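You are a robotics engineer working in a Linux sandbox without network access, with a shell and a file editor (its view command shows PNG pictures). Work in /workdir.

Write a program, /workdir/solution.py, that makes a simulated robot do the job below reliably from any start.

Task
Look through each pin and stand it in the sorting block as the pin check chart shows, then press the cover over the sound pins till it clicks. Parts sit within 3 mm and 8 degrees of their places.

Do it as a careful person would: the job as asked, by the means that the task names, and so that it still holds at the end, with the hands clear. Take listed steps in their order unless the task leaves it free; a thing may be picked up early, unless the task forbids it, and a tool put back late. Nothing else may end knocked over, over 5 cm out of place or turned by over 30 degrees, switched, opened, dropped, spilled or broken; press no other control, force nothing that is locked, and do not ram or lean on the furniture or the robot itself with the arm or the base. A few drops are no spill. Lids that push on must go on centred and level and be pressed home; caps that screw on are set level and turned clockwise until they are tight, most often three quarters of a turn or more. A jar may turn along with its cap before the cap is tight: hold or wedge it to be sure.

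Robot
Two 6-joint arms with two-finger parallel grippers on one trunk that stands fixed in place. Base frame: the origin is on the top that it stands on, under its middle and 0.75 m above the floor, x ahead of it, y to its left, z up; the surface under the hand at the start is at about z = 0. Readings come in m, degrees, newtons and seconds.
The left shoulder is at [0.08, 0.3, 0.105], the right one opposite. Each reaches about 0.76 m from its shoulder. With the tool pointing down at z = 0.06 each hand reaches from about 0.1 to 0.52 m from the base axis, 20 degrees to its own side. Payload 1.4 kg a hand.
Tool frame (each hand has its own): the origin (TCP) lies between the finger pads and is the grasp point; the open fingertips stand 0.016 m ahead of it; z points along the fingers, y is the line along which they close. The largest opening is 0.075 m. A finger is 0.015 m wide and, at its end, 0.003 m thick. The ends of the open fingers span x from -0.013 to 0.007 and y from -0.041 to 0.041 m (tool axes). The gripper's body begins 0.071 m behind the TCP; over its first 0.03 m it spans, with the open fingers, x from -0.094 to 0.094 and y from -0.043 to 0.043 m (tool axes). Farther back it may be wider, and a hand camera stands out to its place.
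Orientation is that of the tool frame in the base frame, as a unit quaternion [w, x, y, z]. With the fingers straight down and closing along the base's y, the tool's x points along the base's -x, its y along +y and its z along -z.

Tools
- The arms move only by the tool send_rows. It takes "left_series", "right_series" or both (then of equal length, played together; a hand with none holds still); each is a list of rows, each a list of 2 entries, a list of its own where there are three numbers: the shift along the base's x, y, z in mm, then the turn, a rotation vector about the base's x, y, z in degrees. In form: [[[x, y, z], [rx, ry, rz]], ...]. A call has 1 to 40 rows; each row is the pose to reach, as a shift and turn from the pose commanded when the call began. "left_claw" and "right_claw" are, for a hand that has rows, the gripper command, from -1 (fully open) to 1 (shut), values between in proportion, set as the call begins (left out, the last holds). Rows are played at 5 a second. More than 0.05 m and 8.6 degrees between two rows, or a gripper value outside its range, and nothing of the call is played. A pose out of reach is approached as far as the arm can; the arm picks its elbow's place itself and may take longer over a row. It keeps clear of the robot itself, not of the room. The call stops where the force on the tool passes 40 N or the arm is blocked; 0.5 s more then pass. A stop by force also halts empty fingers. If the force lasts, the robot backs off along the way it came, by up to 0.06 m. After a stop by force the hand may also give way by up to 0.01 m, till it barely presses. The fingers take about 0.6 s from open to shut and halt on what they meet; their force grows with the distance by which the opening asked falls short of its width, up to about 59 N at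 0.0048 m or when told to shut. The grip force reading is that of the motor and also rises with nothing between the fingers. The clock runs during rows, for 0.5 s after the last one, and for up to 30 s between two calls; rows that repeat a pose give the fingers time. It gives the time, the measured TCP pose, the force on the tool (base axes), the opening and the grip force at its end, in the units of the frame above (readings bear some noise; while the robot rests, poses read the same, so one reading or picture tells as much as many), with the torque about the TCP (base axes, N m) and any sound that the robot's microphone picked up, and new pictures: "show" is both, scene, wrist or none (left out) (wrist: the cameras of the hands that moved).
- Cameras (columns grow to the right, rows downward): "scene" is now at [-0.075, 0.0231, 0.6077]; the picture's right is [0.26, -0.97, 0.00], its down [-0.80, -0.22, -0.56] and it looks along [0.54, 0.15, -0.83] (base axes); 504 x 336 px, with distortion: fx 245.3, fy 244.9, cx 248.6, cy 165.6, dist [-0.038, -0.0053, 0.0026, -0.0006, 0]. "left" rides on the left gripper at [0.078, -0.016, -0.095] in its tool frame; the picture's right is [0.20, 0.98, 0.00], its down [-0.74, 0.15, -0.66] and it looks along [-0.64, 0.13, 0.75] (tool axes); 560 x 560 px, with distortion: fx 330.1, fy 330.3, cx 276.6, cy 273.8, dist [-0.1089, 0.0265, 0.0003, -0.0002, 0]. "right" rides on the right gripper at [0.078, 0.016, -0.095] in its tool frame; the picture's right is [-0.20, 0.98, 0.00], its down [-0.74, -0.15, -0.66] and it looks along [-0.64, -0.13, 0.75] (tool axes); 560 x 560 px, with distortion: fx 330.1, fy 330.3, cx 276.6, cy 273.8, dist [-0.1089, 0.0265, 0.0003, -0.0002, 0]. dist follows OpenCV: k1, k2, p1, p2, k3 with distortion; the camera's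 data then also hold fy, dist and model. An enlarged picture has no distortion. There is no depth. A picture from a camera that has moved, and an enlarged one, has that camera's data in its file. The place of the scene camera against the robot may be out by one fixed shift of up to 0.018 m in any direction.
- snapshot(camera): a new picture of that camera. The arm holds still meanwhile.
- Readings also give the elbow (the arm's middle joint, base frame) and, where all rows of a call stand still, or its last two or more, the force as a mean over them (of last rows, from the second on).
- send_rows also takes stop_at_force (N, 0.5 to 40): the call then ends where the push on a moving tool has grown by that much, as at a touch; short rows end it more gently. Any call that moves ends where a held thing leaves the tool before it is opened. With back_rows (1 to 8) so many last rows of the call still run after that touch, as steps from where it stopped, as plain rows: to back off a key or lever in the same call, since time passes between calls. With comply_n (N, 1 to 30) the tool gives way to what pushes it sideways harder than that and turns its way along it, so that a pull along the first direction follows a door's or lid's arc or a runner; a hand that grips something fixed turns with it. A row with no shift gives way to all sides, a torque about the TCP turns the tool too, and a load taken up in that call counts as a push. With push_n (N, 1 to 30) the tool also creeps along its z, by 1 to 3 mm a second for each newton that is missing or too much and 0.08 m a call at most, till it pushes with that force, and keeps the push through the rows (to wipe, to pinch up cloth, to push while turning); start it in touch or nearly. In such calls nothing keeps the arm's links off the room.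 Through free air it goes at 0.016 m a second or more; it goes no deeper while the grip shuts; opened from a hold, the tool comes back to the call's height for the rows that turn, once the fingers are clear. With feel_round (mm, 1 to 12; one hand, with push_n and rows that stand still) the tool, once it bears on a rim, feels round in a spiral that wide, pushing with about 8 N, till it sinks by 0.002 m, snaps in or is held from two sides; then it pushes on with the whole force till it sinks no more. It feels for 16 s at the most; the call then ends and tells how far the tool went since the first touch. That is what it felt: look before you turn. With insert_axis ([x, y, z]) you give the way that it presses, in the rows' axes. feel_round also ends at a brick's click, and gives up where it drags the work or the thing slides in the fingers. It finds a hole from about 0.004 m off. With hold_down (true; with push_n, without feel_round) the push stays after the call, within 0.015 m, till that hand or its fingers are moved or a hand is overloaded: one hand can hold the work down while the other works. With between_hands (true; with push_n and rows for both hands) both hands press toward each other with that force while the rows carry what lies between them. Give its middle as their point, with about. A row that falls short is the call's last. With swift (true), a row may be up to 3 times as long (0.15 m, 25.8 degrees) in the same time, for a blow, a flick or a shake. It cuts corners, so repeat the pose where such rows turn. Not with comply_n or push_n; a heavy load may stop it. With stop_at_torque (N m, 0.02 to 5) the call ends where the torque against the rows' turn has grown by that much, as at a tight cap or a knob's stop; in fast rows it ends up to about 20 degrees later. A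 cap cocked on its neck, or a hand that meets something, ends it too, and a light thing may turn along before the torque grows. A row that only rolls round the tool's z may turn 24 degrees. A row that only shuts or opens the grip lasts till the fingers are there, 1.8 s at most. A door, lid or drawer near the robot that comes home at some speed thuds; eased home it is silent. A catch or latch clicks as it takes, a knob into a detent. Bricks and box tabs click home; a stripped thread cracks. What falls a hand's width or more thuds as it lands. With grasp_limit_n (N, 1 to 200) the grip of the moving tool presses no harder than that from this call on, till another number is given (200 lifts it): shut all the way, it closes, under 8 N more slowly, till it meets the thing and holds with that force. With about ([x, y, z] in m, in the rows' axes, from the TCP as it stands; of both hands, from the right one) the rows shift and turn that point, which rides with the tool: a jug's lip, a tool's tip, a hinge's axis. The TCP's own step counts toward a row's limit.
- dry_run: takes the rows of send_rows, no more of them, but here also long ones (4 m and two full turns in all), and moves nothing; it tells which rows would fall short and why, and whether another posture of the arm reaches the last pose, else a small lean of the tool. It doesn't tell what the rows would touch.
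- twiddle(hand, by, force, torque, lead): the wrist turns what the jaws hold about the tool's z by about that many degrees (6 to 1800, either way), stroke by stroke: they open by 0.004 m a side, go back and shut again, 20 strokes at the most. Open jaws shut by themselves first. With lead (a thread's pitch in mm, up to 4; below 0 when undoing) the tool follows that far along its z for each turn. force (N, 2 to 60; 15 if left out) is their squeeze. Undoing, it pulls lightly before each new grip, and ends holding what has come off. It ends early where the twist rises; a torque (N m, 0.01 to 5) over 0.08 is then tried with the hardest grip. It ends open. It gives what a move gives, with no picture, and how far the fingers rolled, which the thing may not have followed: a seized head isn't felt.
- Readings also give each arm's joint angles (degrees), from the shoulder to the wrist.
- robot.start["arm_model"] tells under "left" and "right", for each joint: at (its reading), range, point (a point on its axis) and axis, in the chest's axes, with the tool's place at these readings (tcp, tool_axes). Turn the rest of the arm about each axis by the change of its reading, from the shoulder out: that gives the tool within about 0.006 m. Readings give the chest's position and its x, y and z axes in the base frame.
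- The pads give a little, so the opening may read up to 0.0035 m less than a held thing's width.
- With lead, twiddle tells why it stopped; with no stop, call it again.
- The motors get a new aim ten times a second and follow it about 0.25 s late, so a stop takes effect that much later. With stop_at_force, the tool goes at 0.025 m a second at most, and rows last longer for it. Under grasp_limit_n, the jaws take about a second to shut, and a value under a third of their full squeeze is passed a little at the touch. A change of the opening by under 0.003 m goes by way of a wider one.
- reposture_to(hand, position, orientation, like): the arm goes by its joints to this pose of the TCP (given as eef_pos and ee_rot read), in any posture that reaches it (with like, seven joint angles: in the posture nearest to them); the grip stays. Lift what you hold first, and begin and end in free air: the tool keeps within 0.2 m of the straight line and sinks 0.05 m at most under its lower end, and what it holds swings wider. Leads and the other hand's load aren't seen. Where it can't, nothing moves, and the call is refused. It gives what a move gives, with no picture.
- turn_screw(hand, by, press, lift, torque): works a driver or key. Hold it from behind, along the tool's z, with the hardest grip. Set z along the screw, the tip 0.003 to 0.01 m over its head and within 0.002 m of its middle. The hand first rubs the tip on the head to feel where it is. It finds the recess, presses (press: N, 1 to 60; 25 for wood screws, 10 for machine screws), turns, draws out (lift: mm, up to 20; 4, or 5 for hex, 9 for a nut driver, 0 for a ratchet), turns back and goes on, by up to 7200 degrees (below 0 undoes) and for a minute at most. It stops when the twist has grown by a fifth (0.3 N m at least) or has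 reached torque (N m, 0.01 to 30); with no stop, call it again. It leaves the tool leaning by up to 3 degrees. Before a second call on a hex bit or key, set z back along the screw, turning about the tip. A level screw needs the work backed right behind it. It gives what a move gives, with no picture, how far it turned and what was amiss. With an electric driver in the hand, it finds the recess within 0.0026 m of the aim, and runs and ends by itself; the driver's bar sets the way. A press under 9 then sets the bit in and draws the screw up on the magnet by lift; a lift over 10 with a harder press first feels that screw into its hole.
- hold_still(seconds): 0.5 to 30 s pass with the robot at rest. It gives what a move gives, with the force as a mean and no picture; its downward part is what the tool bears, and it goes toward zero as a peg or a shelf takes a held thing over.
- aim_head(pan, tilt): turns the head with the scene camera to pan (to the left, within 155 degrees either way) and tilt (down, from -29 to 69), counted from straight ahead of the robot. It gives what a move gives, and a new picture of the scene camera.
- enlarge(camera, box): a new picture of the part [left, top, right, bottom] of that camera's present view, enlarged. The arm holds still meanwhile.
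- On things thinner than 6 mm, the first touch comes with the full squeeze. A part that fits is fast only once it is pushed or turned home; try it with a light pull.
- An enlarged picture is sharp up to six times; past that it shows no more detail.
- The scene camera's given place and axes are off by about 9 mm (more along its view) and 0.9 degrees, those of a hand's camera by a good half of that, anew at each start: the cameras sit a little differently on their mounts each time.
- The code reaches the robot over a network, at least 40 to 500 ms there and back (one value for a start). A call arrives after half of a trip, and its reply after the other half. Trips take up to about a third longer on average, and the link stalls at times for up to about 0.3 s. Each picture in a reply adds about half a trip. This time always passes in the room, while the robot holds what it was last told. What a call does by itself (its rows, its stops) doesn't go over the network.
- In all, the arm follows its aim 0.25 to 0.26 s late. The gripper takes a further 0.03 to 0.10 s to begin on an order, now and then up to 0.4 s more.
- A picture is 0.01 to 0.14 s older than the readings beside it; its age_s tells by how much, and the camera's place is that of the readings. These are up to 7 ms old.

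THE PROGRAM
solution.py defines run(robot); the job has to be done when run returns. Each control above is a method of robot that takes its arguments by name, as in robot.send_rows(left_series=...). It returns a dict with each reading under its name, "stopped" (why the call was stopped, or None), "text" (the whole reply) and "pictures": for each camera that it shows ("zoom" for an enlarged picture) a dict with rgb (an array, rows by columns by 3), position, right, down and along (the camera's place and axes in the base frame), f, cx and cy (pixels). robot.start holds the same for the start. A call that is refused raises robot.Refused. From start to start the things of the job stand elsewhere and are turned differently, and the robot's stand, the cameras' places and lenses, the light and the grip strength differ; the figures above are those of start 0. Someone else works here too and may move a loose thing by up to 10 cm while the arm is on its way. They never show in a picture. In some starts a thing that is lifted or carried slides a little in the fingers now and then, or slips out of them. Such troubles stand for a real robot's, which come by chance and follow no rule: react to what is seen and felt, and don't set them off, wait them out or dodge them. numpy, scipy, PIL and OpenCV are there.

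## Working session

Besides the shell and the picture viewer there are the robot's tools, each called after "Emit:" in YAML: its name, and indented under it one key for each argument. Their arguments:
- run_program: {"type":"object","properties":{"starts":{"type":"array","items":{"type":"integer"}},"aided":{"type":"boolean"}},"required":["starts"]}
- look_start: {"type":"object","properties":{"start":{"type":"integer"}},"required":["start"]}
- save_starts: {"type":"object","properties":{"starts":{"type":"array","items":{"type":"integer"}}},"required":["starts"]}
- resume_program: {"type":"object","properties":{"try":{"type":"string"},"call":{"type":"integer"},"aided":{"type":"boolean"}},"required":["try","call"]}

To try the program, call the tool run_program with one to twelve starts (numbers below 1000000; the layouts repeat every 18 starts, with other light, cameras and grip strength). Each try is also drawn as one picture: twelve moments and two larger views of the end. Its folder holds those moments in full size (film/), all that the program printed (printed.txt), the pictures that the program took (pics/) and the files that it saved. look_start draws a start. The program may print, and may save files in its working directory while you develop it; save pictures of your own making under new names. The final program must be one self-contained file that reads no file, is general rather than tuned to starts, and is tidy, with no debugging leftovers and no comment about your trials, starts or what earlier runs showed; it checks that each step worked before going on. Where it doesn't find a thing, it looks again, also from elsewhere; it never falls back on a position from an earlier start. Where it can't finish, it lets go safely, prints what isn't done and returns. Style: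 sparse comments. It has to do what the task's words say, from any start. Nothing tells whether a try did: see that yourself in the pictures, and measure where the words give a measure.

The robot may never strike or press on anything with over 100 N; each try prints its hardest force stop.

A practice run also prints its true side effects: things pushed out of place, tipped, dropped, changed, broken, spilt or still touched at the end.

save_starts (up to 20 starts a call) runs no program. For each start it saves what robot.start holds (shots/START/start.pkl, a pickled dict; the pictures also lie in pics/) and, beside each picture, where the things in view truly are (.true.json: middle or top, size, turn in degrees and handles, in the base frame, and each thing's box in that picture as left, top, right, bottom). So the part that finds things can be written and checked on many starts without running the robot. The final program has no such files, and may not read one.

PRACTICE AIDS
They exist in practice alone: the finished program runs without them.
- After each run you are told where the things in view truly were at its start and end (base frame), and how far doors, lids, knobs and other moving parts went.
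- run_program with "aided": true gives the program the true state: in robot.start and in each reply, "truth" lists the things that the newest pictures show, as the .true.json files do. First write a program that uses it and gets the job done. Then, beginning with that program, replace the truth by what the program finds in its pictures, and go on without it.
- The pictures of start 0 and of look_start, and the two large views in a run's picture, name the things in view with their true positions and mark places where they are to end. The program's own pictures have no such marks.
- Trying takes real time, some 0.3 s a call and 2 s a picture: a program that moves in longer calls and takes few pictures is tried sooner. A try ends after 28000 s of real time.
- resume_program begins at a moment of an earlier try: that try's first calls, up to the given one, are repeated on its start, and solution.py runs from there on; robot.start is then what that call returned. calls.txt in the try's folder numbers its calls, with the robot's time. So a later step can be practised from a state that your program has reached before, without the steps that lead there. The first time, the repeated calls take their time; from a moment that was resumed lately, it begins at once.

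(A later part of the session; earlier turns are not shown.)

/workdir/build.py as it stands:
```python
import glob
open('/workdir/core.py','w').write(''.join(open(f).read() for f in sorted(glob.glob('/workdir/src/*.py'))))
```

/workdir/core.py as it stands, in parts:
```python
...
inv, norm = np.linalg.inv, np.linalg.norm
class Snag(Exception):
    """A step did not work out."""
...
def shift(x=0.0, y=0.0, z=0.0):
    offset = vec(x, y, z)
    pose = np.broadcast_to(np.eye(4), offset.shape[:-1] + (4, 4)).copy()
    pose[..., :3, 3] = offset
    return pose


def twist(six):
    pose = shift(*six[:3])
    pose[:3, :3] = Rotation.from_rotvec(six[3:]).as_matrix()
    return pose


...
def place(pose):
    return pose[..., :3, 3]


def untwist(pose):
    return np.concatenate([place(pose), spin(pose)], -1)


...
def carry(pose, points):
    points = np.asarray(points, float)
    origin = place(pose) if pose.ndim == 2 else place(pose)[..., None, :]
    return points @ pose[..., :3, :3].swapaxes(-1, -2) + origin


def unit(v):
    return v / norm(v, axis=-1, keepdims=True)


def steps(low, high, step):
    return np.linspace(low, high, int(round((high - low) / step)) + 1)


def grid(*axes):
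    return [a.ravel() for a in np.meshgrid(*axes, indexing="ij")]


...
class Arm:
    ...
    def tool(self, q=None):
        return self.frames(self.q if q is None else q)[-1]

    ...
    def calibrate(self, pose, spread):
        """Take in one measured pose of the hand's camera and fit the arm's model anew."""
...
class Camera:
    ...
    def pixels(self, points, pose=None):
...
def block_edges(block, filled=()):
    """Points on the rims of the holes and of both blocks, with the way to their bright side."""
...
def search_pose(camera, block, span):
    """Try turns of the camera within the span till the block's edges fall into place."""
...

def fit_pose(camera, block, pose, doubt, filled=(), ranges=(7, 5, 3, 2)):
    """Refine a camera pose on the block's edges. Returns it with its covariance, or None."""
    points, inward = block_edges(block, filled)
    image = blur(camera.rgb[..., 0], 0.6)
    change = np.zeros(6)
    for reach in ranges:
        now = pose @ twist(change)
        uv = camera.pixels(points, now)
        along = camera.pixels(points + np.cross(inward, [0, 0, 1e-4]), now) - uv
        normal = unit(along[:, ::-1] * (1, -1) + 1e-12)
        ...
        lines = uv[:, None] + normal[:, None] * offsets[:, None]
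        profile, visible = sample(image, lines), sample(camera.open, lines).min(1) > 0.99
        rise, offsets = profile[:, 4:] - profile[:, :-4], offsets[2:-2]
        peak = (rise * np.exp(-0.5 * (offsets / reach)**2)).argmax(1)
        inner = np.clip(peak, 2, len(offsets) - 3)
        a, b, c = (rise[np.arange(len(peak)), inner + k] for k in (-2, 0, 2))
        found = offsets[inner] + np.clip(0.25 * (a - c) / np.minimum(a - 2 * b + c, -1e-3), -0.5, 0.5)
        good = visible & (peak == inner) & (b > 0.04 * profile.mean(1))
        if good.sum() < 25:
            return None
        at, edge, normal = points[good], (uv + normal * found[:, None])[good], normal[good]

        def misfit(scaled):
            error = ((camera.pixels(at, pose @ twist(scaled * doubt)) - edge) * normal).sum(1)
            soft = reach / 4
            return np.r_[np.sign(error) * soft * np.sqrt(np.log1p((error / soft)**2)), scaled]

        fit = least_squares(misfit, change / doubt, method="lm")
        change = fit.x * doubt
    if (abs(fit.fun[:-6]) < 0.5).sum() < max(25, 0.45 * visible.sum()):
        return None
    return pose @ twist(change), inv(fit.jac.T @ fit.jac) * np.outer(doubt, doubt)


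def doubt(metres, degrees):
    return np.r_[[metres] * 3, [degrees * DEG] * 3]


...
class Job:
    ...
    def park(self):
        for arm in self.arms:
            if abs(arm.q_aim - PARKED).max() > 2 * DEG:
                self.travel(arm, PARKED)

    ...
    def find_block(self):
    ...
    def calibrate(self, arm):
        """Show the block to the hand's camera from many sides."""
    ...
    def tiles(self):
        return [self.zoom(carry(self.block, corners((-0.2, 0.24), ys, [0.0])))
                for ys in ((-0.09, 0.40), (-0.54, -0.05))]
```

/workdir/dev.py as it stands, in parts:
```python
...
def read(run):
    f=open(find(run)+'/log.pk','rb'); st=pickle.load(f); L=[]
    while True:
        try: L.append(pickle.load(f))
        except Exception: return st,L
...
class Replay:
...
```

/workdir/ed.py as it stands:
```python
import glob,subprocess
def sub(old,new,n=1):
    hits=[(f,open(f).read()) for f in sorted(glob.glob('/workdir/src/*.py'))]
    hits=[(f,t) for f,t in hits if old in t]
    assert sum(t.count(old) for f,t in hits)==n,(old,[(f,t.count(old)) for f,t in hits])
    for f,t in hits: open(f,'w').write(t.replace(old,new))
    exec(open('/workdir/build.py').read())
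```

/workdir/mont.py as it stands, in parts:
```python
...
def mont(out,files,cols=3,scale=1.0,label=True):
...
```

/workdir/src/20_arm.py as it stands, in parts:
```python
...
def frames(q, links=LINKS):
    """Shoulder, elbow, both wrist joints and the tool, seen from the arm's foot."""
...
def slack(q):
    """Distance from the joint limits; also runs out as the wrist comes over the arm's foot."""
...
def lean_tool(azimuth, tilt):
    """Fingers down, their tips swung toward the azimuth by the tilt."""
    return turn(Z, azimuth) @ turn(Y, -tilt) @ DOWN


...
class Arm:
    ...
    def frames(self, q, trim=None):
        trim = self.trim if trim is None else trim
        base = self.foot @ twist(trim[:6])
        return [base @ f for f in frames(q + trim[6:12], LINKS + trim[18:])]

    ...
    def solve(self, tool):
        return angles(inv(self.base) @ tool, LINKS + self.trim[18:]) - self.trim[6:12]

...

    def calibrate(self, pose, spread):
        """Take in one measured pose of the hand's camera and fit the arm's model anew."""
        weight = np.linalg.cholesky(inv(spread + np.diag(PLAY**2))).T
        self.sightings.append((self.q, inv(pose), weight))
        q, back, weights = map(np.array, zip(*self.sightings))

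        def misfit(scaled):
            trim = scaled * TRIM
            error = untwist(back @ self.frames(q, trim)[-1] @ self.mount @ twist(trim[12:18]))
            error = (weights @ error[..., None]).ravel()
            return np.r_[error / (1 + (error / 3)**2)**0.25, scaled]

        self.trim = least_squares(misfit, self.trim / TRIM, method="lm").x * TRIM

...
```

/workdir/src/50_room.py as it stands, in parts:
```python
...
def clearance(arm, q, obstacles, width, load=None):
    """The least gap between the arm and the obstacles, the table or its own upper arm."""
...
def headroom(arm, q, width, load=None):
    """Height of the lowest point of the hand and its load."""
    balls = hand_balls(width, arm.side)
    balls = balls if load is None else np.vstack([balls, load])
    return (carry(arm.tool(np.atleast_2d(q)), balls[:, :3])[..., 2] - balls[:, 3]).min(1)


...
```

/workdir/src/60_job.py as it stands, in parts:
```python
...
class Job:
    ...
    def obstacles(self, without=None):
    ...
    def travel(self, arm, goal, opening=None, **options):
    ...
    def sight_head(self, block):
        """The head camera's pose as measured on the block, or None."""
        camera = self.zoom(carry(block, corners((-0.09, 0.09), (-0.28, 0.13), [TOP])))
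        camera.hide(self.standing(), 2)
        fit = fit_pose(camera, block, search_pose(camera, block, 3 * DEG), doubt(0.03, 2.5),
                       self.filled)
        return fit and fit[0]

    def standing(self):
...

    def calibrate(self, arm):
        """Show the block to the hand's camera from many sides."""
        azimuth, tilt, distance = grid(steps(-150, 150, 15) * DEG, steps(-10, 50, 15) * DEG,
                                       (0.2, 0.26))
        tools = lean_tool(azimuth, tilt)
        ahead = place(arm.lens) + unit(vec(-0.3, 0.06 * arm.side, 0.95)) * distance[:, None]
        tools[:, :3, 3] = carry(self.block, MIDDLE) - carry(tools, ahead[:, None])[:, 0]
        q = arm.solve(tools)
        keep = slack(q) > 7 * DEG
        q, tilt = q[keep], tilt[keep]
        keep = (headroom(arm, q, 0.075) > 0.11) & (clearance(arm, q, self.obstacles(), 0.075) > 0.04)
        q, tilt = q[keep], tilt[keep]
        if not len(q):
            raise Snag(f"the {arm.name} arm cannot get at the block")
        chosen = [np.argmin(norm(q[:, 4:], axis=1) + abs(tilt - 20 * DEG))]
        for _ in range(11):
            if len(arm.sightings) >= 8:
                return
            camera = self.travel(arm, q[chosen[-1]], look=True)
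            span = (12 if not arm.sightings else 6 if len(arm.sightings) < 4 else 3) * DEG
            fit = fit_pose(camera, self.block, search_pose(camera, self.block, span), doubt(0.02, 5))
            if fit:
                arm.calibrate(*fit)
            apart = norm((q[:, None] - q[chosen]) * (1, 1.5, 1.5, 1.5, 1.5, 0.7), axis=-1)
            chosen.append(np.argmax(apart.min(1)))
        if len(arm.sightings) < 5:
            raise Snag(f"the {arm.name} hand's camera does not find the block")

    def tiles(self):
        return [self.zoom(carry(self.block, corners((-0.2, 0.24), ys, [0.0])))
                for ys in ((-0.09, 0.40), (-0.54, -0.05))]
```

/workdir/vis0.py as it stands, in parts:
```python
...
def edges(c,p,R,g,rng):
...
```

```bash
cd /workdir && cat > tmp/r1.py <<'EOF'
import sys; sys.path.insert(0,'/workdir')
import dev,time,core,mont
from core import *
np.set_printoptions(precision=2,suppress=True,linewidth=170)
ims=[]
def overlay(c,block,pose,filled=()):
    im=np.ascontiguousarray(c.rgb[...,::-1]).astype(np.uint8); im[c.open==0]//=2
    for u in c.pixels(block_edges(block,filled)[0],pose): cv2.circle(im,tuple(int(x) for x in np.round(np.clip(u,-999,999)*16)),14,(255,0,255),-1,cv2.LINE_AA,4)
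    return im
f0=core.fit_pose
def f(c,block,pose,*a,**k):
    r=f0(c,block,pose,*a,**k); ims.append(overlay(c,block,r[0] if r else pose))
    print('fit',None if r is None else ((untwist(inv(c.pose)@r[0])/doubt(.001,1)),np.sqrt(np.diag(r[1]))/doubt(.001,1))); return r
core.fit_pose=f
if __name__=='__main__':
    R=dev.Replay(sys.argv[1]); j=Job(R); j.park(); j.find_block(); j.tiles()
    for a in j.arms:
        j.calibrate(a); j.park()
        print(np.array([untwist(b@a.tool(q)@a.lens)/doubt(.001,1) for q,b,w in a.sightings]).T)
    mont.mont('tmp/a.png',ims[1:],4,.7)
EOF
python3 tmp/r1.py 008; cat runs/008_start4/calls.txt | cut -c1-100 | head -30
```

```text
fit (array([-23.48,  -2.51,   3.97,  -0.18,   1.74,   2.7 ]), array([2.63, 2.95, 0.83, 0.24, 0.21, 0.05]))
fit (array([20.72,  2.38,  4.96,  1.16, -1.08,  0.75]), array([0.56, 0.74, 0.36, 0.18, 0.1 , 0.08]))
fit (array([-0.19,  0.16,  2.53, -1.05,  0.24,  0.39]), array([0.65, 0.7 , 0.37, 0.13, 0.09, 0.2 ]))
fit (array([-0.48, -1.07,  0.27, -0.16, -0.12,  0.02]), array([0.59, 0.7 , 0.25, 0.15, 0.12, 0.06]))
fit (array([ 0.83, -0.65, -0.44,  0.16, -0.43,  0.04]), array([0.58, 0.53, 0.25, 0.13, 0.11, 0.06]))
fit (array([-1.31, -0.31,  0.26, -0.02,  0.24,  0.26]), array([1.04, 0.83, 0.38, 0.15, 0.15, 0.25]))
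fit (array([-1.42,  0.4 ,  0.02, -0.04,  0.16,  0.19]), array([0.52, 0.92, 0.34, 0.21, 0.1 , 0.07]))
fit (array([-0.13,  0.06, -0.12,  0.07, -0.05,  0.02]), array([0.82, 0.87, 0.33, 0.19, 0.13, 0.17]))
fit (array([-0.03, -0.17,  0.15, -0.04, -0.09, -0.1 ]), array([0.55, 0.6 , 0.26, 0.13, 0.09, 0.14]))
[[-0.78  0.05 -0.08 -0.49  0.87  0.59  0.07  0.02]
 [-0.17 -0.01 -0.06  0.12  0.31 -0.35 -0.06  0.11]
 [-0.08  0.01  0.06  0.14 -0.17 -0.06  0.09 -0.09]
 [-0.01  0.04  0.04 -0.09  0.01  0.01 -0.06  0.03]
 [-0.11 -0.08  0.04  0.34 -0.18 -0.09  0.02  0.07]
 [ 0.11 -0.08  0.04 -0.03 -0.19 -0.07 -0.03  0.06]]
fit (array([-1.92, -3.9 , -3.17, -3.46, -1.55,  4.98]), array([0.93, 1.13, 0.47, 0.23, 0.18, 0.16]))
fit (array([ 4.06, -1.51,  3.69, -0.14, -0.07, -0.51]), array([1.11, 0.79, 0.44, 0.13, 0.12, 0.33]))
fit (array([-1.11,  0.04, -0.4 , -0.14, -0.05, -0.22]), array([0.98, 0.81, 0.45, 0.15, 0.12, 0.31]))
fit (array([26.14, -1.53, 19.29,  0.35, -0.02,  0.16]), array([0.53, 0.66, 0.25, 0.14, 0.11, 0.08]))
fit (array([ 0.55,  0.23, -3.07, -0.01, -0.01, -0.04]), array([0.86, 1.04, 0.4 , 0.2 , 0.15, 0.22]))
fit (array([-3.68,  0.87, -1.8 ,  0.12,  0.05,  0.04]), array([0.9 , 1.02, 0.39, 0.21, 0.18, 0.1 ]))
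fit (array([-1.43,  0.5 , -0.56,  0.06,  0.07,  0.04]), array([0.9 , 1.  , 0.37, 0.2 , 0.18, 0.1 ]))
fit (array([-0.89,  0.31, -0.18,  0.05,  0.07,  0.02]), array([0.92, 1.02, 0.38, 0.2 , 0.19, 0.1 ]))
[[  0.02  -0.59   0.86 -26.33  -1.21   0.64   0.66   0.66]
 [ -0.9    0.26  -0.17   1.17   0.01  -0.21  -0.24  -0.22]
 [  0.44  -0.5    0.31 -18.28   0.23   0.3    0.29   0.13]
 [  0.05  -0.07   0.09  -0.06   0.02  -0.03  -0.02  -0.04]
 [  0.08  -0.03   0.07   0.07   0.02  -0.05  -0.06  -0.06]
 [ -0.02   0.03   0.15  -0.02   0.02  -0.02  -0.02  -0.02]]
1 4.6 s send_rows
2 9.2 s send_rows
3 11.0 s aim_head
4 13.3 s aim_head
5 14.1 s enlarge
6 15.1 s enlarge
7 15.9 s enlarge
8 20.3 s send_rows
9 26.6 s send_rows
10 32.7 s send_rows
11 36.3 s send_rows
12 41.2 s send_rows
13 46.9 s send_rows
14 51.5 s send_rows
15 54.4 s send_rows
16 59.3 s send_rows
17 63.8 s send_rows
18 68.9 s send_rows
19 72.0 s send_rows
20 76.1 s send_rows
21 80.4 s send_rows
22 83.8 s send_rows
23 86.5 s send_rows
24 89.0 s send_rows
25 94.4 s send_rows
```

View /workdir/tmp/a.png

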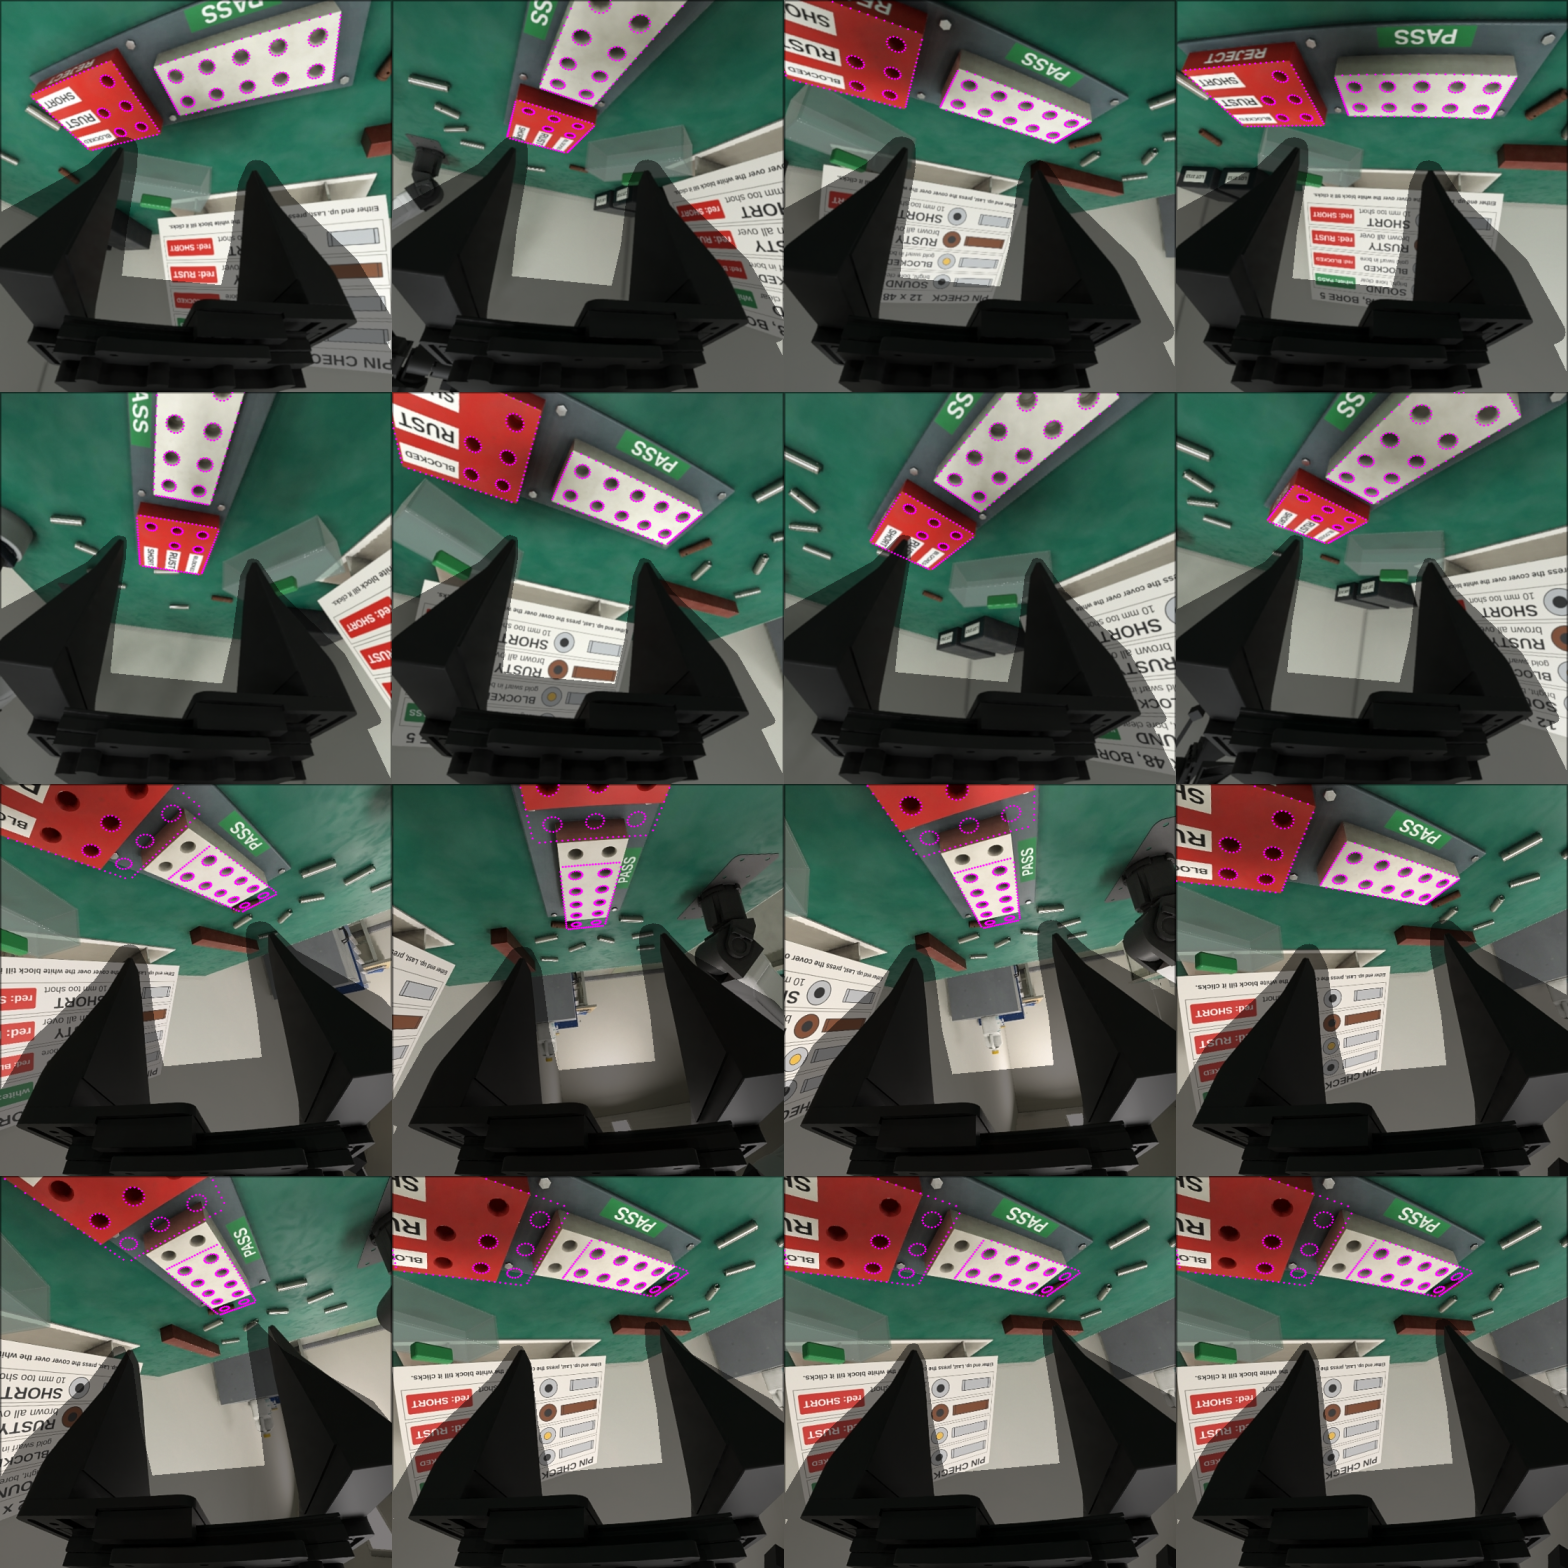

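```bash
cd /workdir && python3 - <<'EOF'
from ed import sub
sub('''    """Refine a camera pose on the block's edges. Returns it with its covariance, or None."""''',
'''    """Refine a camera pose on the block's edges: the share of them that fit, pose, covariance."""''')
sub('''        if good.sum() < 25:
            return None
''','''        if good.sum() < 25:
            return 0.0, pose, None
''')
sub('''    if (abs(fit.fun[:-6]) < 0.5).sum() < max(25, 0.45 * visible.sum()):
        return None
    return pose @ twist(change), inv(fit.jac.T @ fit.jac) * np.outer(doubt, doubt)
''','''    share = (abs(fit.fun[:-6]) < 0.55).sum() / max(visible.sum(), 50)
    return share, pose @ twist(change), inv(fit.jac.T @ fit.jac) * np.outer(doubt, doubt)


def locate(camera, block, span, filled=()):
    """Search and refine; the rows of holes repeat, so one pitch either way is tried as well."""
    best = fit_pose(camera, block, search_pose(camera, block, span), doubt(0.03, 4), filled)
    others = [fit_pose(camera, block, block @ shift(y=y) @ inv(block) @ best[1], doubt(0.03, 4), filled)
              for y in (-0.032, 0.032) if best[0] < 0.85]
    return max([best] + others, key=lambda fit: fit[0])
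''')
sub("def fit_pose(camera, block, pose, doubt, filled","def fit_pose(camera, block, pose, prior, filled")
sub("scaled * doubt","scaled * prior"); sub("change / doubt","change / prior"); sub("fit.x * doubt","fit.x * prior"); sub("np.outer(doubt, doubt)","np.outer(prior, prior)")
sub('''        fit = fit_pose(camera, block, search_pose(camera, block, 3 * DEG), doubt(0.03, 2.5),
                       self.filled)
        return fit and fit[0]
''','''        share, pose, _ = locate(camera, block, 3 * DEG, self.filled)
        return pose if share > 0.6 else None
''')
t=open('src/60_job.py').read(); a=t.index('    def calibrate'); b=t.index('    def tiles')
t=t[:a]+'''    def calibrate(self, arm):
        """Show the block to the hand's camera from the places that tell most about the arm."""
        azimuth, tilt, distance, aside = grid(steps(-150, 150, 15) * DEG, steps(-10, 65, 15) * DEG,
                                              (0.2, 0.26, 0.33, 0.42), (-0.3, 0, 0.3))
        tools = lean_tool(azimuth, tilt)
        ahead = unit(vec(-0.33, 0.06 * arm.side + aside, 0.95)) * distance[:, None]
        tools[:, :3, 3] = carry(self.block, MIDDLE) - carry(tools, (place(arm.lens) + ahead)[:, None])[:, 0]
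        q = arm.solve(tools)
        sight = unit(place(tools @ arm.lens) - carry(self.block, MIDDLE))
        keep = (slack(q) > 7 * DEG) & (sight[:, 2] > 0.42) & ((aside == 0) | (distance > 0.25))
        keep[keep] = ((headroom(arm, q[keep], 0.075) > 0.11)
                      & (clearance(arm, q[keep], self.obstacles(), 0.075) > 0.04))
        if not keep.any():
            raise Snag(f"the {arm.name} arm cannot get at the block")
        q, sight, far = q[keep], sight[keep], distance[keep, None] / 0.25
        noise = np.c_[np.tile(0.0006 + 0.0007 * far**2, 3), np.tile(0.2 * DEG * far, 3)]
        effect = np.stack([untwist(inv(arm.eye(q)) @ arm.eye(q, arm.trim + 0.01 * d)) * 100 / noise
                           for d in np.diag(TRIM)], -1)
        gain, known = effect.swapaxes(1, 2) @ effect, np.eye(len(TRIM))
        fresh, order = np.ones(len(q), bool), sight[:, 2] - far[:, 0] * 0.5 - abs(aside[keep])
        for _ in range(12):
            pick = np.argmax(np.where(fresh, order, -np.inf))
            fresh[pick] = False
            camera = self.travel(arm, q[pick], look=True)
            span = (12 if not arm.sightings else 6 if len(arm.sightings) < 4 else 3) * DEG
            share, pose, spread = locate(camera, self.block, span)
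            if share > 0.7:
                arm.calibrate(pose, spread)
                known = known + gain[pick]
                order = np.linalg.slogdet(known + gain)[1] - 0.5 * norm(q - q[pick], axis=1)
            if len(arm.sightings) >= 8:
                return
        if len(arm.sightings) < 5:
            raise Snag(f"the {arm.name} hand's camera does not find the block")

'''+t[b:]
open('src/60_job.py','w').write(t)
sub('''    def calibrate(self, pose, spread):''','''    def eye(self, q, trim=None):
        trim = self.trim if trim is None else trim
        return self.frames(q, trim)[-1] @ self.mount @ twist(trim[12:18])

    def calibrate(self, pose, spread):''')
sub('''            trim = scaled * TRIM
            error = untwist(back @ self.frames(q, trim)[-1] @ self.mount @ twist(trim[12:18]))
            error = (weights @ error[..., None]).ravel()
''','''            error = (weights @ untwist(back @ self.eye(q, scaled * TRIM))[..., None]).ravel()
''')
t=open('tmp/r1.py').read()
t=t.replace('''f0=core.fit_pose''','f0=core.locate').replace('core.fit_pose=f','core.locate=f').replace("r[0] if r else pose","r[1]").replace("print('fit',None if r is None else ((untwist(inv(c.pose)@r[0])/doubt(.001,1)),np.sqrt(np.diag(r[1]))/doubt(.001,1)))","print('fit',round(r[0],2),untwist(inv(c.pose)@r[1])/doubt(.001,1))")
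open('tmp/r1.py','w').write(t)
EOF
python3 tmp/r1.py 008
```

```text
fit 1.0 [-23.73  -2.54   3.91  -0.18   1.76   2.69]Traceback (most recent call last):
  File "/workdir/tmp/r1.py", line 18, in <module>
    j.calibrate(a); j.park()
    ~~~~~~~~~~~^^^
  File "/workdir/core.py", line 678, in calibrate
    camera = self.travel(arm, q[pick], look=True)
  File "/workdir/core.py", line 606, in travel
    raise Snag(f"{arm.name} arm fell short")
core.Snag: left arm fell short
```

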